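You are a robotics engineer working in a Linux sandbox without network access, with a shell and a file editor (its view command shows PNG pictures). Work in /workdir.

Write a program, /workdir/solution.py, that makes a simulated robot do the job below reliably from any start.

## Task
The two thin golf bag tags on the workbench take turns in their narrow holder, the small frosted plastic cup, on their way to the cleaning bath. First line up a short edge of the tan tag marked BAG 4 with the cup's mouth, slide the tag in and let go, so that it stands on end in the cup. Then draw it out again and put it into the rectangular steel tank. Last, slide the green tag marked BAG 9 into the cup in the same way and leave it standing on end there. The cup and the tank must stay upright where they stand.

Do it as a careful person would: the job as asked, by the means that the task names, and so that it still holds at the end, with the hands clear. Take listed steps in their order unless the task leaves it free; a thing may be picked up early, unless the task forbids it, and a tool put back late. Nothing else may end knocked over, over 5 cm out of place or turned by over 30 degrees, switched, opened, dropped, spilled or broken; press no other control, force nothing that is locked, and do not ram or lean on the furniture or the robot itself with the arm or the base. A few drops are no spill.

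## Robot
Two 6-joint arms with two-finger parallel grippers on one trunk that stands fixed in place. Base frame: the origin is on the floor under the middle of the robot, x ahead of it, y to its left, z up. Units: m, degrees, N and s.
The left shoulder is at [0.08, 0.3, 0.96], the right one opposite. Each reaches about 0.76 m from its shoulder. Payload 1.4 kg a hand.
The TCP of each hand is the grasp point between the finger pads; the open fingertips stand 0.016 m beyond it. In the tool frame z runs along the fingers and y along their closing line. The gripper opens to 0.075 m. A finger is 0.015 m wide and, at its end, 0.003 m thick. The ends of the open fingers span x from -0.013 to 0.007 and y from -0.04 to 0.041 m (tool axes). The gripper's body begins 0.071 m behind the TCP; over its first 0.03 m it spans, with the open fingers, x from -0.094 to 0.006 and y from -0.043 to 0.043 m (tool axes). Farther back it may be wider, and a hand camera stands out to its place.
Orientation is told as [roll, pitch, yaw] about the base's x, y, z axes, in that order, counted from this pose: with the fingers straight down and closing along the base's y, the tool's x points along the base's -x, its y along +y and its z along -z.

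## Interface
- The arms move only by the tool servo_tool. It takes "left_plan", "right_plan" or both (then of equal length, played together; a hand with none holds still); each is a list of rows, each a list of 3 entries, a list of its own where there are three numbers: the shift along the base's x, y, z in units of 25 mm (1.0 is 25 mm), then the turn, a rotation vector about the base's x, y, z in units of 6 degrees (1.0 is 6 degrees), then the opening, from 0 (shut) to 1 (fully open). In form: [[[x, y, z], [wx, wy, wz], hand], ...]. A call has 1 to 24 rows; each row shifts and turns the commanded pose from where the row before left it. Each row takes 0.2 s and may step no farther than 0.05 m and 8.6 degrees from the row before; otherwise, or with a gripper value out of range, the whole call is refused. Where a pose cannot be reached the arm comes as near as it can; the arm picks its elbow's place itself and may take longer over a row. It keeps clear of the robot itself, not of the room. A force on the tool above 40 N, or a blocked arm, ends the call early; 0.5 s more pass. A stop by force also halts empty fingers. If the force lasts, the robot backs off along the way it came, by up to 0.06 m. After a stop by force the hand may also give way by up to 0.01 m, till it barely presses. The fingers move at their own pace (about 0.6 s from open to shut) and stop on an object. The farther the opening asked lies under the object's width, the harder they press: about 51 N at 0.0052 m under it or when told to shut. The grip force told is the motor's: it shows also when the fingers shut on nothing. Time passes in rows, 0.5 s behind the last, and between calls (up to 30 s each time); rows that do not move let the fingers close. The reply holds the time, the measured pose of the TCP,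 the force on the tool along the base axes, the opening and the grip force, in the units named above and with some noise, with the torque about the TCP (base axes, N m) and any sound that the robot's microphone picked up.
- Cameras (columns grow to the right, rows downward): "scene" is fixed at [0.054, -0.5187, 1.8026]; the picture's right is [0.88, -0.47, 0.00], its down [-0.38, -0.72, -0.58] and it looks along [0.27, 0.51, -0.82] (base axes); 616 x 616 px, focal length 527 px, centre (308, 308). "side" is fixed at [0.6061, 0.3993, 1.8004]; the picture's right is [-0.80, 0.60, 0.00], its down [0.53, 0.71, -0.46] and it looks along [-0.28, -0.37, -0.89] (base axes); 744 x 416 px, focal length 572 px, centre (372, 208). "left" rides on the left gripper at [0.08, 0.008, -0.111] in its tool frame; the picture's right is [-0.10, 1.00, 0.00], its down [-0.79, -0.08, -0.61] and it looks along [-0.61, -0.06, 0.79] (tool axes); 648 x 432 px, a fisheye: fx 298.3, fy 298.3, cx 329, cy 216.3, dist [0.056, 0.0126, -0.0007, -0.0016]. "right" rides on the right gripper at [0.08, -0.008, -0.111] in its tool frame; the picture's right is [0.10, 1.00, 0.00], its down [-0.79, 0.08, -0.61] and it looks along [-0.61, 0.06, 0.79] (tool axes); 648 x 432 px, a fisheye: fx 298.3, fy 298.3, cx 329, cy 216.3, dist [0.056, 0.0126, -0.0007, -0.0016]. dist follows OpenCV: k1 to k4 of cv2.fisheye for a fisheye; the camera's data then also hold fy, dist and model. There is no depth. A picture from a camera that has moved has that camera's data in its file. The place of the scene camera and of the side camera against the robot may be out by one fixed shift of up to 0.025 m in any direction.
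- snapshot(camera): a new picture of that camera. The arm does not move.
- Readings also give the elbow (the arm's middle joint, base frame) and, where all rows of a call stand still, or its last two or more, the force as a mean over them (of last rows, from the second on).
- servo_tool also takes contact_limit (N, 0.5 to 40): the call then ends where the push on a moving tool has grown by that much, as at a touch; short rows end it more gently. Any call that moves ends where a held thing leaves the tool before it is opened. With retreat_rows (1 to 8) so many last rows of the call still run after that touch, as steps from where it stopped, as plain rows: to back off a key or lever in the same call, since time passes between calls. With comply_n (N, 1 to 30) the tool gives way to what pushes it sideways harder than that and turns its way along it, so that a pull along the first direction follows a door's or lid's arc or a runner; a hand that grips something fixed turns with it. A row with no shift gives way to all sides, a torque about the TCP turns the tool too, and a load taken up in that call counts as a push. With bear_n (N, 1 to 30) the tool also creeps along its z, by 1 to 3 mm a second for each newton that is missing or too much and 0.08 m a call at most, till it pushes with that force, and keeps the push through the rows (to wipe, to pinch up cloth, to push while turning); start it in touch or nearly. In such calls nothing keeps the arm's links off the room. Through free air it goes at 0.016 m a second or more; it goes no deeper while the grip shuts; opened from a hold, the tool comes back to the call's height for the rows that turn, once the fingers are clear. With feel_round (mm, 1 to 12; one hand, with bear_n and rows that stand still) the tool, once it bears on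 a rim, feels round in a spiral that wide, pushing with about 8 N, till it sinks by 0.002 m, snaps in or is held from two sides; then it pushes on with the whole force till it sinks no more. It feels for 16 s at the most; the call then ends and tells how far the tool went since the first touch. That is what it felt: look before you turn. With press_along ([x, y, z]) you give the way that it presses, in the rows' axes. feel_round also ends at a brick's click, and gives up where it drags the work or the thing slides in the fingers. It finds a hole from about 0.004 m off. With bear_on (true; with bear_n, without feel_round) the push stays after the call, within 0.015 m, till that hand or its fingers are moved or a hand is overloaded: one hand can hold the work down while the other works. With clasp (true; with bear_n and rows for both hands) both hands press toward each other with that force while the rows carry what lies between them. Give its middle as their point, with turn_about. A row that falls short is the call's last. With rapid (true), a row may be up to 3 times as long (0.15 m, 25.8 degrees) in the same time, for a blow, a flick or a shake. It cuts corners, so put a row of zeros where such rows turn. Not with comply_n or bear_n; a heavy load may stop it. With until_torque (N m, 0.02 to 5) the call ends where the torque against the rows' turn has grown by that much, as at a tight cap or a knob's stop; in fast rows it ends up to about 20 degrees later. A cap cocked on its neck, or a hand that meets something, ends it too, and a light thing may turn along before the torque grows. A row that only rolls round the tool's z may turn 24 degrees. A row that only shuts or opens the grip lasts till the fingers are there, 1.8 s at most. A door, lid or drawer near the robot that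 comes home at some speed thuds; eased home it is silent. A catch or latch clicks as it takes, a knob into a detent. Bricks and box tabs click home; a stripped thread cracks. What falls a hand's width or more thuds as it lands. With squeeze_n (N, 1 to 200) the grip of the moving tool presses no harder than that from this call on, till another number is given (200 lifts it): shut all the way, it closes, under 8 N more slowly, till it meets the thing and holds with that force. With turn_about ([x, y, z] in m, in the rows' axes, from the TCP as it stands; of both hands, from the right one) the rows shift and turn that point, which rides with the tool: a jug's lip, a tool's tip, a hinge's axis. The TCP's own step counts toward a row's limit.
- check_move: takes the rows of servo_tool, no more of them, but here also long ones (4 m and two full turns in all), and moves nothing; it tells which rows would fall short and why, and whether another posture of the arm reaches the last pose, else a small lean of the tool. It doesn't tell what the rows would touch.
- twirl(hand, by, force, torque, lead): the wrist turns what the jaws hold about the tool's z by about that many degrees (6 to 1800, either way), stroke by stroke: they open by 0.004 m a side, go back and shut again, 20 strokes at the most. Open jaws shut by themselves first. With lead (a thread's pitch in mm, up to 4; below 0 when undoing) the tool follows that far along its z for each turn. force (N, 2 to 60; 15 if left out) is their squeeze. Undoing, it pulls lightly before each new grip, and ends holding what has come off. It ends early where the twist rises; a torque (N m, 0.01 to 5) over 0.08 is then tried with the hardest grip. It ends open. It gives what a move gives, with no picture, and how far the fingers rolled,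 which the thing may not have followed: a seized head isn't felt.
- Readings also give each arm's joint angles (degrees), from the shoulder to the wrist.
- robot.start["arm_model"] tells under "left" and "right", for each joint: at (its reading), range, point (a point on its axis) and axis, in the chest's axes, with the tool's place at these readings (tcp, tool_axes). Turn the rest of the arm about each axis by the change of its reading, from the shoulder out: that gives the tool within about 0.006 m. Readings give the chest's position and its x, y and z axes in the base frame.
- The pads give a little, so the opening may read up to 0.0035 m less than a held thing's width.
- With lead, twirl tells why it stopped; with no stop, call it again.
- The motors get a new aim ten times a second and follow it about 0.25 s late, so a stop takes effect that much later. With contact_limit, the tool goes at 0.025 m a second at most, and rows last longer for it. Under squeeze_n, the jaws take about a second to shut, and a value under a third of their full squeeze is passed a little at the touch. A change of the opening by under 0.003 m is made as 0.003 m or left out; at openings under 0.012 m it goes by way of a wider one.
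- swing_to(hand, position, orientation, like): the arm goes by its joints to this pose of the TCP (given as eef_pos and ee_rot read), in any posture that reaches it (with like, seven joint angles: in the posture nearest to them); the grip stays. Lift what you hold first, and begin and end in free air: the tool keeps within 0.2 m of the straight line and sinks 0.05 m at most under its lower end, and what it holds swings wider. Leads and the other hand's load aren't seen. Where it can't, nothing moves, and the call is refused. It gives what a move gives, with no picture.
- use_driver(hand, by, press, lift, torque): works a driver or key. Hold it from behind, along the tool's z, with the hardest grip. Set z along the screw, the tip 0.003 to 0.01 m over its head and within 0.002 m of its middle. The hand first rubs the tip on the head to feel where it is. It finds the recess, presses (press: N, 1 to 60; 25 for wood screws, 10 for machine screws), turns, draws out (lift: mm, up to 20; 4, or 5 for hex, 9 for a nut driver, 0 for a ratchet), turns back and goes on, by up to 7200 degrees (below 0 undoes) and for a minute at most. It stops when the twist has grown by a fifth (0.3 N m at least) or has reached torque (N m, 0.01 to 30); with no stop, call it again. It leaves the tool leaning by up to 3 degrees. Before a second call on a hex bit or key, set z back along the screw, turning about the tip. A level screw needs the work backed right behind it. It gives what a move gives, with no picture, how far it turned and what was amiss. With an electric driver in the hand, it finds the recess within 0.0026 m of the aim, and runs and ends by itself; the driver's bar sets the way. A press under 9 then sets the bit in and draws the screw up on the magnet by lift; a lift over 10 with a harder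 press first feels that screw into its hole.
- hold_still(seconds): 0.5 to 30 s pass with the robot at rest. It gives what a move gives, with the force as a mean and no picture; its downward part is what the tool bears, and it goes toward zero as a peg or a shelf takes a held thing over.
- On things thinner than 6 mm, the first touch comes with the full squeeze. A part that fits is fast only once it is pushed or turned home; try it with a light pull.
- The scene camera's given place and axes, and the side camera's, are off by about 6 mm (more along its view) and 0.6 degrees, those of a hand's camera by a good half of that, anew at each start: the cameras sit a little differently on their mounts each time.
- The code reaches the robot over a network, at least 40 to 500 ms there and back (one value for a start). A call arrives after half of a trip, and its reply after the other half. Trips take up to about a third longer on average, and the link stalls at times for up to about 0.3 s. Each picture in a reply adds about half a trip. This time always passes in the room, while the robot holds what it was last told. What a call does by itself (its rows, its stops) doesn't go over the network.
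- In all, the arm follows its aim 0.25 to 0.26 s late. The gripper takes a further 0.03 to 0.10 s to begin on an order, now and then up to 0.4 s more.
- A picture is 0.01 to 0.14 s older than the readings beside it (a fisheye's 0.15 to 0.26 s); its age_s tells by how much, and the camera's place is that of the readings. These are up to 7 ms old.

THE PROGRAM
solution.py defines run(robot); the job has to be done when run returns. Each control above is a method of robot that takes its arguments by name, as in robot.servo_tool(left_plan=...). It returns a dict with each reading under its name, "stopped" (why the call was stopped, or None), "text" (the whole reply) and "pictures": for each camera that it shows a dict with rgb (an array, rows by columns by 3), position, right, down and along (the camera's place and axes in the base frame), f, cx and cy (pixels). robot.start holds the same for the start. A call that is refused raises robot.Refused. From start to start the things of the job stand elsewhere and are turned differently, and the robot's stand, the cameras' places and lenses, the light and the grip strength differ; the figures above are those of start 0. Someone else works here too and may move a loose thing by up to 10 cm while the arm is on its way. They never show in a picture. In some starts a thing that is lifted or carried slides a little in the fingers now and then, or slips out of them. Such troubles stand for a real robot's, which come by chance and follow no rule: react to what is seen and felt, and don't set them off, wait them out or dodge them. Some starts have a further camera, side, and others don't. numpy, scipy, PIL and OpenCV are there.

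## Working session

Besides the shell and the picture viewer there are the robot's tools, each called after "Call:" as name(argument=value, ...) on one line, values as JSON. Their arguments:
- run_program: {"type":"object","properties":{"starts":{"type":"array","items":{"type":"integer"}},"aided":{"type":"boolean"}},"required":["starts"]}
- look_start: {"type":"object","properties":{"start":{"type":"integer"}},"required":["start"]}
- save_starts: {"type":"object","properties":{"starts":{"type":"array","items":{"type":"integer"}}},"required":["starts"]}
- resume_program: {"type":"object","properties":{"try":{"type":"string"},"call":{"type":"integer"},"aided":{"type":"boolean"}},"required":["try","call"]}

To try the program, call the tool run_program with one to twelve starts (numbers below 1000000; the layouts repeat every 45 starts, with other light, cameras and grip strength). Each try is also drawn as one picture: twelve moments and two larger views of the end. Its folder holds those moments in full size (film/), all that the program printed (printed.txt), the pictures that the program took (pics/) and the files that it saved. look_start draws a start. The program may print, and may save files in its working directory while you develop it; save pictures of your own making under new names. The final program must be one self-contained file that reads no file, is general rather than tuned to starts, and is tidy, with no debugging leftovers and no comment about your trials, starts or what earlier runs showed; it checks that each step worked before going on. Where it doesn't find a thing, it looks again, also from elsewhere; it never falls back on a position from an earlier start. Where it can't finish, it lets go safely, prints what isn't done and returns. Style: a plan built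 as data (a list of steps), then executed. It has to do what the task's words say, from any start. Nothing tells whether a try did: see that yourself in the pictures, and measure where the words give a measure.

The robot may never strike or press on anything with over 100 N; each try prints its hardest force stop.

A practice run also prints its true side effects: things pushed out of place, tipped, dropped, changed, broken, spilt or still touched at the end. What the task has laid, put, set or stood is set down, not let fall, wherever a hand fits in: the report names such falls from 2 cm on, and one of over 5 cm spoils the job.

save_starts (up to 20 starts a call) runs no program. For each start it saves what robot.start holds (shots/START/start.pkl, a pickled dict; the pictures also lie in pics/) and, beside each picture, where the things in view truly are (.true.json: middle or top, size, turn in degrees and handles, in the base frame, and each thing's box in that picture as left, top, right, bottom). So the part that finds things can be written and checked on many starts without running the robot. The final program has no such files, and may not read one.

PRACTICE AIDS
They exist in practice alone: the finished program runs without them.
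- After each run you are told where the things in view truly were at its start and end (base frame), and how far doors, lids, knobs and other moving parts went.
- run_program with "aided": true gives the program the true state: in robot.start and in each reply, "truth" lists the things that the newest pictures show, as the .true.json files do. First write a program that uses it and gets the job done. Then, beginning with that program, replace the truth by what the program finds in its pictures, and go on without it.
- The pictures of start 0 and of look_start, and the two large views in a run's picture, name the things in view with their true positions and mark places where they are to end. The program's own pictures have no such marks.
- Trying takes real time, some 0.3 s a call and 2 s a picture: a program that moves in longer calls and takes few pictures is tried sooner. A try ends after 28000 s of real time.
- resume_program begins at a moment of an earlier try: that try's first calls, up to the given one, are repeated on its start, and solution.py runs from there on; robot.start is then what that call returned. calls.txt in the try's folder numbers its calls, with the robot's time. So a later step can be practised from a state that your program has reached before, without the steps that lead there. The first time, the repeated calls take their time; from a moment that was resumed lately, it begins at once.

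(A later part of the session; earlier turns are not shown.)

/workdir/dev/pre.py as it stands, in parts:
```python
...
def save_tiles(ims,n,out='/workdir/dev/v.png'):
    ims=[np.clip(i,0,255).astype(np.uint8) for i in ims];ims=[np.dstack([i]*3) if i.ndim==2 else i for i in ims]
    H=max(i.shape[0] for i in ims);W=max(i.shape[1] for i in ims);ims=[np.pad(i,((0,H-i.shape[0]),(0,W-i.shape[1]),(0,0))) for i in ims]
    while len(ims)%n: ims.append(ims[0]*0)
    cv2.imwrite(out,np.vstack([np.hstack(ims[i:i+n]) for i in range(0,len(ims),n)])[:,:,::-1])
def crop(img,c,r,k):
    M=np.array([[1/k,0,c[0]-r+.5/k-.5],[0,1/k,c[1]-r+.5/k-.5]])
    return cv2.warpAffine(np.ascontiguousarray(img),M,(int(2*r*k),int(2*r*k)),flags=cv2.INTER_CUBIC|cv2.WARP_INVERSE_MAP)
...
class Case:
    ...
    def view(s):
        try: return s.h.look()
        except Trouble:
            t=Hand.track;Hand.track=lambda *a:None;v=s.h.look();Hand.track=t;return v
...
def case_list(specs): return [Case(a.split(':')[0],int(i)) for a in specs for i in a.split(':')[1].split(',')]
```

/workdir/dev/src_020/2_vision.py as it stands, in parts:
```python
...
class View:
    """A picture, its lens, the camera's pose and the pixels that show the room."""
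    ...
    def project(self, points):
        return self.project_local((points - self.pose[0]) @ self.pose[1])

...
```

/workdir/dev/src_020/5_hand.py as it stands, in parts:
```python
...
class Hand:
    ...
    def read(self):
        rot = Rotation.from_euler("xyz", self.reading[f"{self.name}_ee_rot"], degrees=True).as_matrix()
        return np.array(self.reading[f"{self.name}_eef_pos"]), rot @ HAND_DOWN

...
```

Call:
run_program(starts=[184,185,191,197,203,204,205,207,209,210])

```text
start 184: the program ran to its end; ended at 226 s after 127 calls; force stops 0; side effects: none; picture: runs/021_start184/film.png
truly, at the start (base frame, m): bag tag middle [0.341, -0.137, 0.882], turned 147.0 degrees; dosing cup top [0.431, 0.029, 0.884], turned -23.0 degrees; ultrasonic pot top [0.428, 0.206, 0.884], turned 31.0 degrees; bag tag middle [0.511, -0.174, 0.882], turned 140.0 degrees; lift-out tank of the ultrasonic bath middle [0.428, 0.206, 0.93], turned 31.0 degrees; screw of the shaft vise middle [0.29, -0.67, 0.961], turned to 0.0 degrees (shut 0.0, open 2880.0); jaw of the shaft vise middle [0.419, -0.67, 0.944], slid to 0.0 (shut 0.0, open 0.048); trolley battery middle [0.57, 0.405, 0.955], turned -90.0 degrees; wooden shoe brush middle [0.57, 0.2, 0.899], turned -90.0 degrees; clear dosing cup middle [0.431, 0.029, 0.925], turned -23.0 degrees; red ball marker middle [0.52, -0.28, 0.882], turned 90.0 degrees; blow button of the air compressor middle [0.615, -0.465, 0.932], slid to -0.0 (shut 0.0, open 0.003); trolley battery middle [0.57, 0.575, 0.955], turned -90.0 degrees
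truly, at the end (base frame, m): dosing cup top [0.432, 0.028, 0.884], turned -23.0 degrees; ultrasonic pot top [0.428, 0.206, 0.884], turned 31.0 degrees; bag tag middle [0.431, 0.026, 0.926], turned -140.0 degrees; screw of the shaft vise middle [0.29, -0.67, 0.961], turned to 0.0 degrees (shut 0.0, open 2880.0); jaw of the shaft vise middle [0.419, -0.67, 0.944], slid to 0.0 (shut 0.0, open 0.048); trolley battery middle [0.57, 0.575, 0.955], turned -90.0 degrees; trolley battery middle [0.57, 0.405, 0.955], turned -90.0 degrees
truly, parts that move: screw of the shaft vise turns from 0 (shut) to 2880 (open) degrees: 0 at the start, 0 to 0 on the way, 0 at the end; jaw of the shaft vise slides from 0 (shut) to 48 (open) mm: 0 at the start, 0 to 0 on the way, 0 at the end; blow button of the air compressor slides from 0 (shut) to 3 (open) mm: -0 at the start, -0 to -0 on the way, -0 at the end; start button of the shoe dryer slides from 0 (shut) to 3 (open) mm: -0 at the start, -0 to -0 on the way, -0 at the end
pick up the tan tag
stand the tan tag in the cup
draw the tan tag out of the cup
put the tan tag into the tank
pick up the green tag
stand the green tag in the cup
Done.
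calls 127 cpu 71

start 185: the program ran to its end; ended at 346 s after 174 calls; force stops 0; side effects: none; picture: runs/021_start185/film.png
truly, at the start (base frame, m): bag tag middle [0.379, 0.097, 0.882], turned -176.0 degrees; dosing cup top [0.478, 0.101, 0.884], turned -101.0 degrees; ultrasonic pot top [0.396, 0.394, 0.884], turned -145.0 degrees; bag tag middle [0.523, -0.06, 0.882], turned -172.0 degrees; screw of the shaft vise middle [0.29, -0.57, 0.961], turned to 0.0 degrees (shut 0.0, open 2880.0); lift-out tank of the ultrasonic bath middle [0.396, 0.394, 0.93], turned -145.0 degrees; jaw of the shaft vise middle [0.419, -0.57, 0.944], slid to 0.0 (shut 0.0, open 0.048); clear dosing cup middle [0.478, 0.101, 0.925], turned -101.0 degrees; wooden shoe brush middle [0.57, 0.3, 0.899], turned -90.0 degrees; trolley battery middle [0.57, 0.505, 0.955], turned -90.0 degrees; blow button of the air compressor middle [0.615, -0.365, 0.932], slid to -0.0 (shut 0.0, open 0.003); red ball marker middle [0.52, -0.167, 0.882], turned 90.0 degrees
truly, at the end (base frame, m): bag tag middle [0.41, 0.409, 0.905], turned -165.0 degrees; dosing cup top [0.477, 0.101, 0.884], turned -101.0 degrees; ultrasonic pot top [0.396, 0.394, 0.884], turned -145.0 degrees; bag tag middle [0.476, 0.1, 0.926], turned -135.0 degrees; screw of the shaft vise middle [0.29, -0.57, 0.961], turned to 0.0 degrees (shut 0.0, open 2880.0); jaw of the shaft vise middle [0.419, -0.57, 0.944], slid to 0.0 (shut 0.0, open 0.048); lift-out tank of the ultrasonic bath middle [0.396, 0.394, 0.93], turned -145.0 degrees; trolley battery middle [0.57, 0.505, 0.955], turned -90.0 degrees; trolley battery middle [0.57, 0.675, 0.955], turned -90.0 degrees
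truly, parts that move: screw of the shaft vise turns from 0 (shut) to 2880 (open) degrees: 0 at the start, 0 to 0 on the way, 0 at the end; jaw of the shaft vise slides from 0 (shut) to 48 (open) mm: 0 at the start, 0 to 0 on the way, 0 at the end; blow button of the air compressor slides from 0 (shut) to 3 (open) mm: -0 at the start, -0 to -0 on the way, -0 at the end; yellow tees drawer of the parts cabinet slides from 0 (shut) to 110 (open) mm: 0 at the start, 0 to 0 on the way, 0 at the end; power switch of the battery charger turns from -7 (shut) to 7 (open) degrees: -7 at the start, -7 to -7 on the way, -7 at the end; start button of the shoe dryer slides from 0 (shut) to 3 (open) mm: -0 at the start, -0 to -0 on the way, -0 at the end; orange tees drawer of the parts cabinet slides from 0 (shut) to 110 (open) mm: 0 at the start, 0 to 0 on the way, 0 at the end; green tees drawer of the parts cabinet slides from 0 (shut) to 110 (open) mm: 0 at the start, 0 to 0 on the way, 0 at the end
pick up the tan tag
stand the tan tag in the cup
draw the tan tag out of the cup
put the tan tag into the tank
pick up the green tag
stand the green tag in the cup
Done.
calls 174 cpu 94

start 191: the program ran to its end; ended at 282 s after 156 calls; force stops 0; side effects: none; picture: runs/021_start191/film.png
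truly, at the start (base frame, m): bag tag middle [0.343, -0.125, 0.882], turned -56.0 degrees; dosing cup top [0.49, 0.039, 0.884], turned 109.0 degrees; ultrasonic pot top [0.404, 0.272, 0.884], turned -124.0 degrees; bag tag middle [0.547, -0.177, 0.882], turned -130.0 degrees; lift-out tank of the ultrasonic bath middle [0.404, 0.272, 0.93], turned -124.0 degrees; trolley battery middle [0.57, 0.305, 0.955], turned -90.0 degrees; trolley battery middle [0.57, 0.475, 0.955], turned -90.0 degrees; screw of the shaft vise middle [0.29, -0.77, 0.961], turned to 0.0 degrees (shut 0.0, open 2880.0); clear dosing cup middle [0.49, 0.039, 0.925], turned 109.0 degrees; red ball marker middle [0.52, -0.333, 0.882], turned 90.0 degrees; wooden shoe brush middle [0.57, 0.1, 0.899], turned -90.0 degrees; jaw of the shaft vise middle [0.419, -0.77, 0.944], slid to 0.0 (shut 0.0, open 0.048); start button of the shoe dryer middle [0.493, 0.618, 0.915], slid to -0.0 (shut 0.0, open 0.003); blow button of the air compressor middle [0.615, -0.565, 0.932], slid to -0.0 (shut 0.0, open 0.003); power switch of the battery charger middle [0.693, 0.395, 0.905], turned to -7.0 degrees (shut -7.0, open 7.0)
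truly, at the end (base frame, m): bag tag middle [0.385, 0.261, 0.905], turned -129.0 degrees; dosing cup top [0.489, 0.04, 0.884], turned 109.0 degrees; ultrasonic pot top [0.404, 0.272, 0.884], turned -124.0 degrees; bag tag middle [0.487, 0.038, 0.926], turned 38.0 degrees; screw of the shaft vise middle [0.29, -0.77, 0.961], turned to 0.0 degrees (shut 0.0, open 2880.0); start button of the shoe dryer middle [0.493, 0.618, 0.915], slid to -0.0 (shut 0.0, open 0.003); jaw of the shaft vise middle [0.419, -0.77, 0.944], slid to 0.0 (shut 0.0, open 0.048); lift-out tank of the ultrasonic bath middle [0.404, 0.272, 0.93], turned -124.0 degrees; door of the shoe dryer middle [0.514, 0.775, 1.066], turned to 0.0 degrees (shut 0.0, open 90.0); trolley battery middle [0.57, 0.475, 0.955], turned -90.0 degrees; red ball marker middle [0.52, -0.333, 0.882], turned 90.0 degrees
truly, parts that move: screw of the shaft vise turns from 0 (shut) to 2880 (open) degrees: 0 at the start, 0 to 0 on the way, 0 at the end; jaw of the shaft vise slides from 0 (shut) to 48 (open) mm: 0 at the start, 0 to 0 on the way, 0 at the end; start button of the shoe dryer slides from 0 (shut) to 3 (open) mm: -0 at the start, -0 to -0 on the way, -0 at the end; blow button of the air compressor slides from 0 (shut) to 3 (open) mm: -0 at the start, -0 to -0 on the way, -0 at the end; power switch of the battery charger turns from -7 (shut) to 7 (open) degrees: -7 at the start, -7 to -7 on the way, -7 at the end; door of the shoe dryer turns from 0 (shut) to 90 (open) degrees: 0 at the start, 0 to 0 on the way, 0 at the end; yellow tees drawer of the parts cabinet slides from 0 (shut) to 110 (open) mm: 0 at the start, 0 to 0 on the way, 0 at the end; orange tees drawer of the parts cabinet slides from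 0 (shut) to 110 (open) mm: 0 at the start, 0 to 0 on the way, 0 at the end
pick up the tan tag
stand the tan tag in the cup
draw the tan tag out of the cup
put the tan tag into the tank
pick up the green tag
stand the green tag in the cup
Done.
calls 156 cpu 78

start 197: the program ran to its end; ended at 302 s after 180 calls; force stops 0; side effects: none; picture: runs/021_start197/film.png
truly, at the start (base frame, m): bag tag middle [0.347, -0.192, 0.882], turned 110.0 degrees; dosing cup top [0.517, -0.127, 0.884], turned 64.0 degrees; ultrasonic pot top [0.391, 0.119, 0.884], turned 63.0 degrees; bag tag middle [0.448, -0.36, 0.882], turned -35.0 degrees; screw of the shaft vise middle [0.29, -0.57, 0.961], turned to 0.0 degrees (shut 0.0, open 2880.0); jaw of the shaft vise middle [0.419, -0.57, 0.944], slid to 0.0 (shut 0.0, open 0.048); lift-out tank of the ultrasonic bath middle [0.391, 0.119, 0.93], turned 63.0 degrees; wooden shoe brush middle [0.57, 0.3, 0.899], turned -90.0 degrees; red ball marker middle [0.52, -0.388, 0.882], turned 90.0 degrees; trolley battery middle [0.57, 0.505, 0.955], turned -90.0 degrees; blow button of the air compressor middle [0.615, -0.365, 0.932], slid to -0.0 (shut 0.0, open 0.003)
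truly, at the end (base frame, m): bag tag middle [0.415, 0.15, 0.905], turned -33.0 degrees; dosing cup top [0.519, -0.128, 0.884], turned 64.0 degrees; ultrasonic pot top [0.391, 0.119, 0.884], turned 62.0 degrees; bag tag middle [0.514, -0.129, 0.926], turned -161.0 degrees; screw of the shaft vise middle [0.29, -0.57, 0.961], turned to 0.0 degrees (shut 0.0, open 2880.0); jaw of the shaft vise middle [0.419, -0.57, 0.944], slid to 0.0 (shut 0.0, open 0.048); trolley battery middle [0.57, 0.505, 0.955], turned -90.0 degrees; red ball marker middle [0.52, -0.388, 0.882], turned 90.0 degrees; trolley battery middle [0.57, 0.675, 0.955], turned -90.0 degrees
truly, parts that move: screw of the shaft vise turns from 0 (shut) to 2880 (open) degrees: 0 at the start, 0 to 0 on the way, 0 at the end; jaw of the shaft vise slides from 0 (shut) to 48 (open) mm: 0 at the start, 0 to 0 on the way, 0 at the end; blow button of the air compressor slides from 0 (shut) to 3 (open) mm: -0 at the start, -0 to -0 on the way, -0 at the end; black tees drawer of the parts cabinet slides from 0 (shut) to 110 (open) mm: 0 at the start, 0 to 0 on the way, 0 at the end; orange tees drawer of the parts cabinet slides from 0 (shut) to 110 (open) mm: 0 at the start, 0 to 0 on the way, 0 at the end; tan tees drawer of the parts cabinet slides from 0 (shut) to 110 (open) mm: 0 at the start, 0 to 0 on the way, 0 at the end
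pick up the tan tag
stand the tan tag in the cup
  trouble: the right arm stopped: stopped in row 4 (right hand): the held thing left the tool; the commanded pose is now the measured one
  stock tan bench at call 23
pick up the tan tag
stand the tan tag in the cup
draw the tan tag out of the cup
put the tan tag into the tank
pick up the green tag
stand the green tag in the cup
Done.
calls 180 cpu 85

start 203: the program ran to its end; ended at 403 s after 195 calls; force stops 0; side effects: none; picture: runs/021_start203/film.png
truly, at the start (base frame, m): bag tag middle [0.423, -0.155, 0.882], turned -175.0 degrees; dosing cup top [0.407, 0.028, 0.884], turned 128.0 degrees; ultrasonic pot top [0.425, 0.26, 0.884], turned 107.0 degrees; bag tag middle [0.371, -0.261, 0.882], turned -2.0 degrees; screw of the shaft vise middle [0.29, -0.57, 0.961], turned to 0.0 degrees (shut 0.0, open 2880.0); lift-out tank of the ultrasonic bath middle [0.425, 0.26, 0.93], turned 107.0 degrees; jaw of the shaft vise middle [0.419, -0.57, 0.944], slid to 0.0 (shut 0.0, open 0.048); wooden shoe brush middle [0.57, 0.3, 0.899], turned -90.0 degrees; clear dosing cup middle [0.407, 0.028, 0.925], turned 128.0 degrees; red ball marker middle [0.478, -0.3, 0.882], turned 90.0 degrees; trolley battery middle [0.57, 0.505, 0.955], turned -90.0 degrees; blow button of the air compressor middle [0.615, -0.365, 0.932], slid to -0.0 (shut 0.0, open 0.003)
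truly, at the end (base frame, m): bag tag middle [0.446, 0.251, 0.905], turned 101.0 degrees; dosing cup top [0.407, 0.028, 0.884], turned 127.0 degrees; ultrasonic pot top [0.425, 0.26, 0.884], turned 107.0 degrees; bag tag middle [0.405, 0.025, 0.926], turned -132.0 degrees; screw of the shaft vise middle [0.29, -0.57, 0.961], turned to 0.0 degrees (shut 0.0, open 2880.0); jaw of the shaft vise middle [0.419, -0.57, 0.944], slid to 0.0 (shut 0.0, open 0.048); trolley battery middle [0.57, 0.505, 0.955], turned -90.0 degrees; lift-out tank of the ultrasonic bath middle [0.425, 0.26, 0.93], turned 107.0 degrees; red ball marker middle [0.478, -0.3, 0.882], turned 90.0 degrees; trolley battery middle [0.57, 0.675, 0.955], turned -90.0 degrees
truly, parts that move: screw of the shaft vise turns from 0 (shut) to 2880 (open) degrees: 0 at the start, 0 to 0 on the way, 0 at the end; jaw of the shaft vise slides from 0 (shut) to 48 (open) mm: 0 at the start, 0 to 0 on the way, 0 at the end; blow button of the air compressor slides from 0 (shut) to 3 (open) mm: -0 at the start, -0 to -0 on the way, -0 at the end; power switch of the battery charger turns from -7 (shut) to 7 (open) degrees: -7 at the start, -7 to -7 on the way, -7 at the end
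pick up the tan tag
  trouble: the tan tag is not seen under the hand
  stock tan bench at call 30
pick up the tan tag
stand the tan tag in the cup
draw the tan tag out of the cup
put the tan tag into the tank
pick up the green tag
stand the green tag in the cup
Done.
calls 195 cpu 107

start 204: the program ran to its end; ended at 735 s after 317 calls; force stops 0; side effects: none; picture: runs/021_start204/film.png
truly, at the start (base frame, m): bag tag middle [0.475, -0.17, 0.882], turned -78.0 degrees; dosing cup top [0.455, 0.001, 0.884], turned 28.0 degrees; ultrasonic pot top [0.405, 0.197, 0.884], turned 59.0 degrees; bag tag middle [0.489, -0.301, 0.882], turned -100.0 degrees; screw of the shaft vise middle [0.29, -0.57, 0.961], turned to 0.0 degrees (shut 0.0, open 2880.0); lift-out tank of the ultrasonic bath middle [0.405, 0.197, 0.93], turned 59.0 degrees; jaw of the shaft vise middle [0.419, -0.57, 0.944], slid to 0.0 (shut 0.0, open 0.048); wooden shoe brush middle [0.57, 0.3, 0.899], turned -90.0 degrees; red ball marker middle [0.52, -0.374, 0.882], turned 90.0 degrees; trolley battery middle [0.57, 0.505, 0.955], turned -90.0 degrees; clear dosing cup middle [0.455, 0.001, 0.925], turned 28.0 degrees; blow button of the air compressor middle [0.615, -0.365, 0.932], slid to -0.0 (shut 0.0, open 0.003)
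truly, at the end (base frame, m): bag tag middle [0.529, -0.119, 0.886], turned -23.0 degrees; dosing cup top [0.455, 0.001, 0.884], turned 28.0 degrees; bag tag middle [0.489, -0.301, 0.882], turned -100.0 degrees; screw of the shaft vise middle [0.29, -0.57, 0.961], turned to 0.0 degrees (shut 0.0, open 2880.0); jaw of the shaft vise middle [0.419, -0.57, 0.944], slid to 0.0 (shut 0.0, open 0.048); trolley battery middle [0.57, 0.505, 0.955], turned -90.0 degrees; red ball marker middle [0.52, -0.374, 0.882], turned 90.0 degrees; trolley battery middle [0.57, 0.675, 0.955], turned -90.0 degrees; lift-out tank of the ultrasonic bath middle [0.405, 0.197, 0.93], turned 59.0 degrees
truly, parts that move: screw of the shaft vise turns from 0 (shut) to 2880 (open) degrees: 0 at the start, 0 to 0 on the way, 0 at the end; jaw of the shaft vise slides from 0 (shut) to 48 (open) mm: 0 at the start, 0 to 0 on the way, 0 at the end; blow button of the air compressor slides from 0 (shut) to 3 (open) mm: -0 at the start, -0 to -0 on the way, -0 at the end; power switch of the battery charger turns from -7 (shut) to 7 (open) degrees: -7 at the start, -7 to -7 on the way, -7 at the end
pick up the tan tag
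stand the tan tag in the cup
  trouble: the right arm stopped: stopped in row 10 (right hand): the held thing left the tool; the commanded pose is now the measured one
  trouble: the tan tag is nowhere to be seen
  trouble: the tan tag is nowhere to be seen
  stock tan bench at call 148
pick up the tan tag
  trouble: there is no way to pinch the tan tag
  stock tan bench at call 160
pick up the tan tag
  trouble: there is no way to pinch the tan tag
  trouble: the tan tag is nowhere to be seen
  trouble: the tan tag is nowhere to be seen
  trouble: the tan tag is nowhere to be seen
Not done: pick up the tan tag; stand the tan tag in the cup; draw the tan tag out of the cup; put the tan tag into the tank; pick up the green tag; stand the green tag in the cup
calls 317 cpu 158

start 205: the program ran to its end; ended at 282 s after 163 calls; force stops 0; side effects: none; picture: runs/021_start205/film.png
truly, at the start (base frame, m): bag tag middle [0.351, -0.207, 0.882], turned 104.0 degrees; dosing cup top [0.5, 0.036, 0.884], turned -91.0 degrees; ultrasonic pot top [0.382, 0.188, 0.884], turned 15.0 degrees; bag tag middle [0.495, -0.098, 0.882], turned -176.0 degrees; screw of the shaft vise middle [0.29, -0.47, 0.961], turned to 0.0 degrees (shut 0.0, open 2880.0); lift-out tank of the ultrasonic bath middle [0.382, 0.188, 0.93], turned 15.0 degrees; jaw of the shaft vise middle [0.419, -0.47, 0.944], slid to 0.0 (shut 0.0, open 0.048); wooden shoe brush middle [0.57, 0.4, 0.899], turned -90.0 degrees; clear dosing cup middle [0.5, 0.036, 0.925], turned -91.0 degrees; red ball marker middle [0.52, -0.257, 0.882], turned 90.0 degrees; trolley battery middle [0.57, 0.605, 0.955], turned -90.0 degrees; blow button of the air compressor middle [0.615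, -0.265, 0.932], slid to -0.0 (shut 0.0, open 0.003); polishing cloth middle [0.702, 0.168, 0.883], its own corners [[0.603, 0.271, 0.884], [0.597, 0.074, 0.883], [0.796, 0.068, 0.883], [0.802, 0.265, 0.884]], 100% lying open
truly, at the end (base frame, m): bag tag middle [0.364, 0.189, 0.905], turned 6.0 degrees; dosing cup top [0.501, 0.036, 0.884], turned -91.0 degrees; ultrasonic pot top [0.382, 0.188, 0.884], turned 15.0 degrees; bag tag middle [0.498, 0.034, 0.926], turned -145.0 degrees; screw of the shaft vise middle [0.29, -0.47, 0.961], turned to 0.0 degrees (shut 0.0, open 2880.0); jaw of the shaft vise middle [0.419, -0.47, 0.944], slid to 0.0 (shut 0.0, open 0.048); trolley battery middle [0.57, 0.605, 0.955], turned -90.0 degrees; lift-out tank of the ultrasonic bath middle [0.382, 0.188, 0.93], turned 15.0 degrees
truly, parts that move: screw of the shaft vise turns from 0 (shut) to 2880 (open) degrees: 0 at the start, 0 to 0 on the way, 0 at the end; jaw of the shaft vise slides from 0 (shut) to 48 (open) mm: 0 at the start, 0 to 0 on the way, 0 at the end; blow button of the air compressor slides from 0 (shut) to 3 (open) mm: -0 at the start, -0 to -0 on the way, -0 at the end; black tees drawer of the parts cabinet slides from 0 (shut) to 110 (open) mm: 0 at the start, 0 to 0 on the way, 0 at the end; tan tees drawer of the parts cabinet slides from 0 (shut) to 110 (open) mm: 0 at the start, 0 to 0 on the way, 0 at the end; orange tees drawer of the parts cabinet slides from 0 (shut) to 110 (open) mm: 0 at the start, 0 to 0 on the way, 0 at the end
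pick up the tan tag
stand the tan tag in the cup
draw the tan tag out of the cup
put the tan tag into the tank
pick up the green tag
stand the green tag in the cup
Done.
calls 163 cpu 81

start 207: the program ran to its end; ended at 296 s after 183 calls; force stops 0; side effects: none; picture: runs/021_start207/film.png
truly, at the start (base frame, m): bag tag middle [0.415, -0.238, 0.882], turned -33.0 degrees; dosing cup top [0.532, 0.027, 0.884], turned -38.0 degrees; ultrasonic pot top [0.369, 0.183, 0.884], turned -6.0 degrees; bag tag middle [0.49, -0.336, 0.882], turned 8.0 degrees; lift-out tank of the ultrasonic bath middle [0.369, 0.183, 0.93], turned -6.0 degrees; screw of the shaft vise middle [0.29, -0.67, 0.961], turned to 0.0 degrees (shut 0.0, open 2880.0); red ball marker middle [0.469, -0.4, 0.882], turned 90.0 degrees; jaw of the shaft vise middle [0.419, -0.67, 0.944], slid to 0.0 (shut 0.0, open 0.048); trolley battery middle [0.57, 0.405, 0.955], turned -90.0 degrees; wooden shoe brush middle [0.57, 0.2, 0.899], turned -90.0 degrees; clear dosing cup middle [0.532, 0.027, 0.925], turned -38.0 degrees; blow button of the air compressor middle [0.615, -0.465, 0.932], slid to -0.0 (shut 0.0, open 0.003); trolley battery middle [0.57, 0.575, 0.955], turned -90.0 degrees
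truly, at the end (base frame, m): dosing cup top [0.532, 0.026, 0.884], turned -38.0 degrees; ultrasonic pot top [0.369, 0.183, 0.884], turned -6.0 degrees; bag tag middle [0.526, 0.023, 0.926], turned -146.0 degrees; screw of the shaft vise middle [0.29, -0.67, 0.961], turned to 0.0 degrees (shut 0.0, open 2880.0); jaw of the shaft vise middle [0.419, -0.67, 0.944], slid to 0.0 (shut 0.0, open 0.048); red ball marker middle [0.469, -0.4, 0.882], turned 90.0 degrees; trolley battery middle [0.57, 0.575, 0.955], turned -90.0 degrees; start button of the shoe dryer middle [0.493, 0.718, 0.915], slid to -0.0 (shut 0.0, open 0.003); trolley battery middle [0.57, 0.405, 0.955], turned -90.0 degrees; lift-out tank of the ultrasonic bath middle [0.369, 0.183, 0.93], turned -6.0 degrees
truly, parts that move: screw of the shaft vise turns from 0 (shut) to 2880 (open) degrees: 0 at the start, 0 to 0 on the way, 0 at the end; jaw of the shaft vise slides from 0 (shut) to 48 (open) mm: 0 at the start, 0 to 0 on the way, 0 at the end; blow button of the air compressor slides from 0 (shut) to 3 (open) mm: -0 at the start, -0 to -0 on the way, -0 at the end; start button of the shoe dryer slides from 0 (shut) to 3 (open) mm: -0 at the start, -0 to -0 on the way, -0 at the end; green tees drawer of the parts cabinet slides from 0 (shut) to 110 (open) mm: 0 at the start, 0 to 0 on the way, 0 at the end; yellow tees drawer of the parts cabinet slides from 0 (shut) to 110 (open) mm: 0 at the start, 0 to 0 on the way, 0 at the end; orange tees drawer of the parts cabinet slides from 0 (shut) to 110 (open) mm: 0 at the start, 0 to 0 on the way, 0 at the end
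pick up the tan tag
stand the tan tag in the cup
draw the tan tag out of the cup
put the tan tag into the tank
pick up the green tag
stand the green tag in the cup
Done.
calls 183 cpu 90

start 209: the program ran to its end; ended at 311 s after 168 calls; force stops 0; side effects: none; picture: runs/021_start209/film.png
truly, at the start (base frame, m): bag tag middle [0.372, -0.126, 0.882], turned 171.0 degrees; dosing cup top [0.488, 0.08, 0.884], turned 157.0 degrees; ultrasonic pot top [0.412, 0.234, 0.884], turned 35.0 degrees; bag tag middle [0.455, -0.305, 0.882], turned 89.0 degrees; lift-out tank of the ultrasonic bath middle [0.412, 0.234, 0.93], turned 35.0 degrees; screw of the shaft vise middle [0.29, -0.67, 0.961], turned to 0.0 degrees (shut 0.0, open 2880.0); jaw of the shaft vise middle [0.419, -0.67, 0.944], slid to 0.0 (shut 0.0, open 0.048); trolley battery middle [0.57, 0.405, 0.955], turned -90.0 degrees; clear dosing cup middle [0.488, 0.08, 0.925], turned 157.0 degrees; wooden shoe brush middle [0.57, 0.2, 0.899], turned -90.0 degrees; red ball marker middle [0.52, -0.35, 0.882], turned 90.0 degrees; trolley battery middle [0.57, 0.575, 0.955], turned -90.0 degrees; blow button of the air compressor middle [0.615, -0.465, 0.932], slid to -0.0 (shut 0.0, open 0.003)
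truly, at the end (base frame, m): bag tag middle [0.387, 0.233, 0.905], turned 44.0 degrees; dosing cup top [0.486, 0.079, 0.884], turned 156.0 degrees; ultrasonic pot top [0.412, 0.234, 0.884], turned 35.0 degrees; bag tag middle [0.49, 0.083, 0.926], turned 51.0 degrees; screw of the shaft vise middle [0.29, -0.67, 0.961], turned to 0.0 degrees (shut 0.0, open 2880.0); jaw of the shaft vise middle [0.419, -0.67, 0.944], slid to 0.0 (shut 0.0, open 0.048); trolley battery middle [0.57, 0.575, 0.955], turned -90.0 degrees; start button of the shoe dryer middle [0.493, 0.718, 0.915], slid to -0.0 (shut 0.0, open 0.003); lift-out tank of the ultrasonic bath middle [0.412, 0.234, 0.93], turned 35.0 degrees; trolley battery middle [0.57, 0.405, 0.955], turned -90.0 degrees; red ball marker middle [0.52, -0.35, 0.882], turned 90.0 degrees
truly, parts that move: screw of the shaft vise turns from 0 (shut) to 2880 (open) degrees: 0 at the start, 0 to 0 on the way, 0 at the end; jaw of the shaft vise slides from 0 (shut) to 48 (open) mm: 0 at the start, 0 to 0 on the way, 0 at the end; blow button of the air compressor slides from 0 (shut) to 3 (open) mm: -0 at the start, -0 to -0 on the way, -0 at the end; start button of the shoe dryer slides from 0 (shut) to 3 (open) mm: -0 at the start, -0 to -0 on the way, -0 at the end; green tees drawer of the parts cabinet slides from 0 (shut) to 110 (open) mm: 0 at the start, 0 to 0 on the way, 0 at the end; yellow tees drawer of the parts cabinet slides from 0 (shut) to 110 (open) mm: 0 at the start, 0 to 0 on the way, 0 at the end; power switch of the battery charger turns from -7 (shut) to 7 (open) degrees: -7 at the start, -7 to -7 on the way, -7 at the end
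pick up the tan tag
stand the tan tag in the cup
draw the tan tag out of the cup
put the tan tag into the tank
pick up the green tag
stand the green tag in the cup
Done.
calls 168 cpu 85

start 210: the program ran to its end; ended at 268 s after 172 calls; force stops 0; side effects: none; picture: runs/021_start210/film.png
truly, at the start (base frame, m): bag tag middle [0.418, -0.188, 0.882], turned 138.0 degrees; dosing cup top [0.491, 0.163, 0.884], turned -23.0 degrees; ultrasonic pot top [0.501, 0.338, 0.884], turned -6.0 degrees; bag tag middle [0.523, -0.056, 0.882], turned -67.0 degrees; screw of the shaft vise middle [0.29, -0.37, 0.961], turned to 0.0 degrees (shut 0.0, open 2880.0); jaw of the shaft vise middle [0.419, -0.37, 0.944], slid to 0.0 (shut 0.0, open 0.048); lift-out tank of the ultrasonic bath middle [0.501, 0.338, 0.93], turned -6.0 degrees; clear dosing cup middle [0.491, 0.163, 0.925], turned -23.0 degrees; wooden shoe brush middle [0.57, 0.5, 0.899], turned -90.0 degrees; red ball marker middle [0.52, -0.239, 0.882], turned 90.0 degrees; power switch of the shoe buffer middle [0.593, -0.67, 0.97], turned to -7.0 degrees (shut -7.0, open 7.0); polishing cloth middle [0.702, 0.268, 0.883], its own corners [[0.603, 0.371, 0.884], [0.597, 0.174, 0.883], [0.796, 0.168, 0.883], [0.802, 0.365, 0.884]], 100% lying open
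truly, at the end (base frame, m): dosing cup top [0.491, 0.162, 0.884], turned -23.0 degrees; ultrasonic pot top [0.501, 0.338, 0.884], turned -6.0 degrees; bag tag middle [0.488, 0.163, 0.926], turned -20.0 degrees; screw of the shaft vise middle [0.29, -0.37, 0.961], turned to 0.0 degrees (shut 0.0, open 2880.0); jaw of the shaft vise middle [0.419, -0.37, 0.944], slid to 0.0 (shut 0.0, open 0.048); lift-out tank of the ultrasonic bath middle [0.501, 0.338, 0.93], turned -6.0 degrees; wooden shoe brush middle [0.57, 0.5, 0.899], turned -90.0 degrees; trolley battery middle [0.57, 0.705, 0.955], turned -90.0 degrees; power switch of the shoe buffer middle [0.593, -0.67, 0.97], turned to -7.0 degrees (shut -7.0, open 7.0)
truly, parts that move: screw of the shaft vise turns from 0 (shut) to 2880 (open) degrees: 0 at the start, 0 to 0 on the way, 0 at the end; jaw of the shaft vise slides from 0 (shut) to 48 (open) mm: 0 at the start, 0 to 0 on the way, 0 at the end; power switch of the shoe buffer turns from -7 (shut) to 7 (open) degrees: -7 at the start, -7 to -7 on the way, -7 at the end; blow button of the air compressor slides from 0 (shut) to 3 (open) mm: -0 at the start, -0 to -0 on the way, -0 at the end; black tees drawer of the parts cabinet slides from 0 (shut) to 110 (open) mm: 0 at the start, 0 to 0 on the way, 0 at the end; orange tees drawer of the parts cabinet slides from 0 (shut) to 110 (open) mm: 0 at the start, 0 to 0 on the way, 0 at the end; tan tees drawer of the parts cabinet slides from 0 (shut) to 110 (open) mm: 0 at the start, 0 to 0 on the way, 0 at the end; green tees drawer of the parts cabinet slides from 0 (shut) to 110 (open) mm: 0 at the start, 0 to 0 on the way, 0 at the end
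pick up the tan tag
  trouble: the right arm stopped: stopped in row 5 (right hand): the held thing left the tool; the commanded pose is now the measured one
  stock tan bench at call 18
pick up the tan tag
stand the tan tag in the cup
draw the tan tag out of the cup
put the tan tag into the tank
pick up the green tag
stand the green tag in the cup
Done.
calls 172 cpu 72
```

```bash
cd /workdir; grep -v "choose\|route gaps" runs/021_start204/trace.txt | sed -n 18,75p | cut -c1-150; grep -n "trouble" -B6 runs/021_start204/trace.txt | grep "route" | head -3
```

```text
[13]   opening 0 0.0487
[15]    fit_label 1.00
[15]   grip [34.9  0.3 27.7] [-1.   0.1 -0. ] w 0.0487
stand the tan tag in the cup
[17]   survey {'cup': (440, 0), 'tank': (391, 199)}
[18]    fit_label 1.00
[18]   grip [34.9  0.3 27.7] [-1.   0.1 -0. ] w 0.0487
[19]   ! stopped in row 10 (right hand): the held thing left the tool; the commanded pose is now the measured one []
  trouble: the right arm stopped: stopped in row 10 (right hand): the held thing left the tool; the commanded pose is now the measured one
[20]   opening 0.012 0.012
[22]   survey {}
[24]   travel r [ 200. -520. 1130.] az -55 tilt 30 slack 11 miss [ 2.1 -2.2 -0.5]
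[26]   survey {}
[27]   travel r [ 358.8 -189.8 1040.2] az 18 tilt 20 slack 22 miss [-0.1 -1.2  1.9]
[28]   find tan None
[29]   travel r [ 462.1 -190.9 1026.6] az 14 tilt 30 slack 35 miss [-4.2  1.2  1. ]
[30]   find tan None
[31]   travel r [ 366.7  -32.5 1040.2] az 40 tilt 20 slack 16 miss [0.7 0.3 2.6]
[32]   find tan None
[33]   travel r [ 468.5  -39.  1026.7] az 31 tilt 30 slack 15 miss [-2.7  0.1  2.9]
[34]   find tan None
[35]   travel r [ 360.  -338.7 1040.6] az -9 tilt 20 slack 21 miss [ 2.3  1.8 -0.9]
[36]   find tan None
[37]   travel r [ 489.2 -341.4 1040.6] az -7 tilt 20 slack 12 miss [-0.2 -2.2  1.6]
[38]   find tan None
[39]   travel r [ 200. -520. 1130.] az -55 tilt 30 slack 11 miss [ 1.5 -1.1 -0.4]
[40]   travel l [ 363.7  194.3 1037.9] az -18 tilt 20 slack 19 miss [-2.2 -0.4  0.5]
[41]   find tan None
[42]   travel r [ 200. -520. 1130.] az -55 tilt 30 slack 11 miss [ 1.4 -1.1 -0.6]
[43]   travel l [ 471.   210.5 1024.9] az -24 tilt 30 slack 32 miss [-2.6  0.2 -0.4]
[44]   find tan None
[45]   travel r [ 200. -520. 1130.] az -55 tilt 30 slack 11 miss [ 1.3 -1.  -0.7]
[46]   travel l [ 363.8  345.  1037.9] az 9 tilt 20 slack 19 miss [ 2.7 -1.  -1.9]
[47]   find tan None
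[48]   travel r [ 200. -520. 1130.] az -55 tilt 30 slack 11 miss [ 1.2 -1.  -0.8]
[49]   travel l [ 467.   344.4 1024.9] az 7 tilt 30 slack 33 miss [-2.9  0.3 -1. ]
[50]   find tan None
[51]   travel r [ 200. -520. 1130.] az -55 tilt 30 slack 11 miss [ 1.1 -1.  -0.9]
[52]   travel l [ 416.7   44.8 1035.8] az -68 tilt 30 slack 21 miss [-0.4  0.4  1. ]
[54]   survey {'green': (474, -301), 'cup': (440, -1)}
[55]   find cup 0.79
[55]   learn cup [449.4   1.2 880.1] yaw -2 lean [-2.9 -0.8] off [-0.   0.6  0.6  0.8  1.  -1.2]
[55]   in cup tan None
[56]   travel r [ 200. -520. 1130.] az -55 tilt 30 slack 11 miss [ 0.8 -0.7 -1.1]
[57]   travel l [ 398.2    2.8 1035.9] az -8 tilt 30 slack 19 miss [-2.1  1.1 -0.2]
[59]   survey {'green': (483, -299), 'cup': (449, 1)}
[60]   find cup 0.78
[60]   learn cup [445.8   1.5 879.9] yaw -1 lean [-1.7  0.1] off [ 0.   0.4  0.7  1.4  1.  -3. ]
[60]   in cup tan None
[62]   travel l [ 200.  520. 1130.] az 55 tilt 30 slack 9 miss [ 0.6  2.4 -1.2]
[63]   travel r [ 394.9  -24.7 1037.6] az 38 tilt 30 slack 31 miss [-1.1 -0.7  2.4]
[65]   survey {'green': (479, -299), 'cup': (445, 1)}
[66]   find cup 0.79
[66]   learn cup [437.2   2.3 881.5] yaw -3 lean [0.5 0.5] off [0.  0.1 1.1 2.9 0.2 0.3]
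[66]   in cup tan None
  trouble: the tan tag is nowhere to be seen
[68]   survey {}
[69]   travel l [ 200.  520. 1130.] az 55 tilt 30 slack 9 miss [ 0.3  2.2 -1.6]
33-[18]   route gaps [49.4 16.8 16.8] bench 36.2 tag x 0.446 lifts [ 5. 10.]
110-[62]   route gaps [376.8  55.5  55.5] bench 141.1  lifts [0. 0.]
204-[113]   route gaps [57.1 56.3 56.7] bench 139.3  lifts [0. 0.]
```

View /workdir/runs/021_start204/film.png

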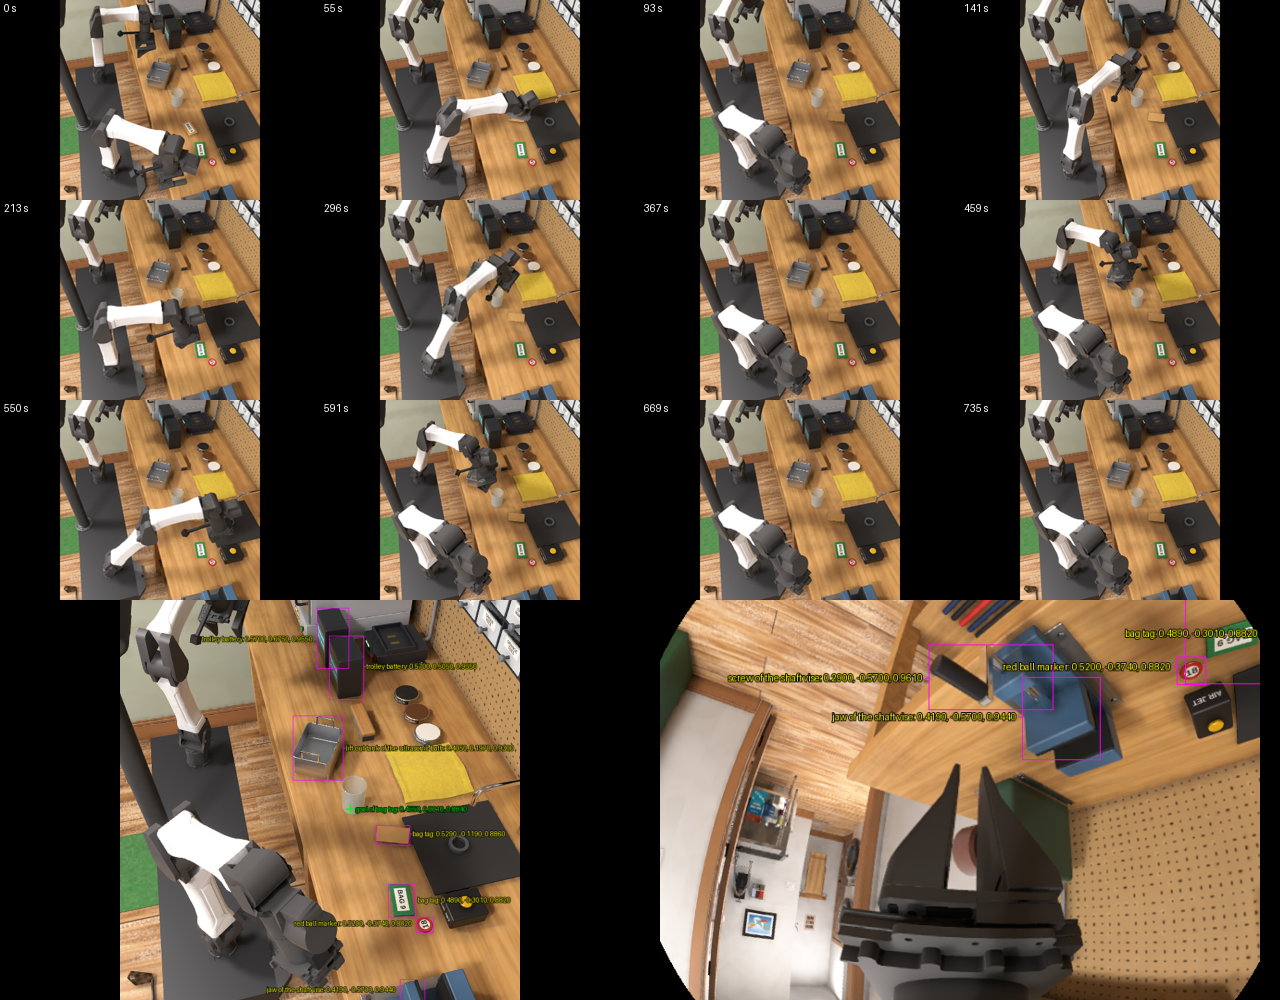

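```bash
cd /workdir; grep -n "stock" -B5 runs/021_start204/trace.txt | grep -v route | cut -c1-140; python3 - <<'E'
exec(open('dev/pre.py').read())
L=pickle.load(open('runs/021_start204/log.pkl','rb'));P=np.array([.529-.014,-.119,.886]);ims=[]
for i in (25,26):
    v=View(next(iter(L[i][2]['pictures'].values())));ims.append(crop(v.picture['rgb'],v.project(P),50,4))
for c in case_list(['021_start204:28,30,32,34']):
    v=c.view();ims.append(crop(v.picture['rgb'],v.project(P),100,2))
save_tiles(ims,3)
E
```

```text
261-[146]   choose look from close by 4 []
263-[147]   travel l [ 472.1  344.5 1024.9] az 7 tilt 30 slack 35 miss [-4.3  1.6 -0.1]
264-[148]   find tan 0.97
265-[148]   learn tan [705.  241.9 882.5] yaw 71 lean [ 8.  12.6] off [ 0.   0.2  1.1  1.7  1.2 -2.8]
266:  stock tan bench at call 148
--
283-[158]   choose look from close by 4 []
285-[159]   travel l [ 472.1  344.5 1024.9] az 7 tilt 30 slack 35 miss [-3.7  0.8 -0.2]
286-[160]   find tan 1.0
287-[160]   learn tan [704.  243.8 882.9] yaw 73 lean [ 6.9 12.7] off [ 0.1  0.2  1.1  1.7  1.2 -2.6]
288:  stock tan bench at call 160
```

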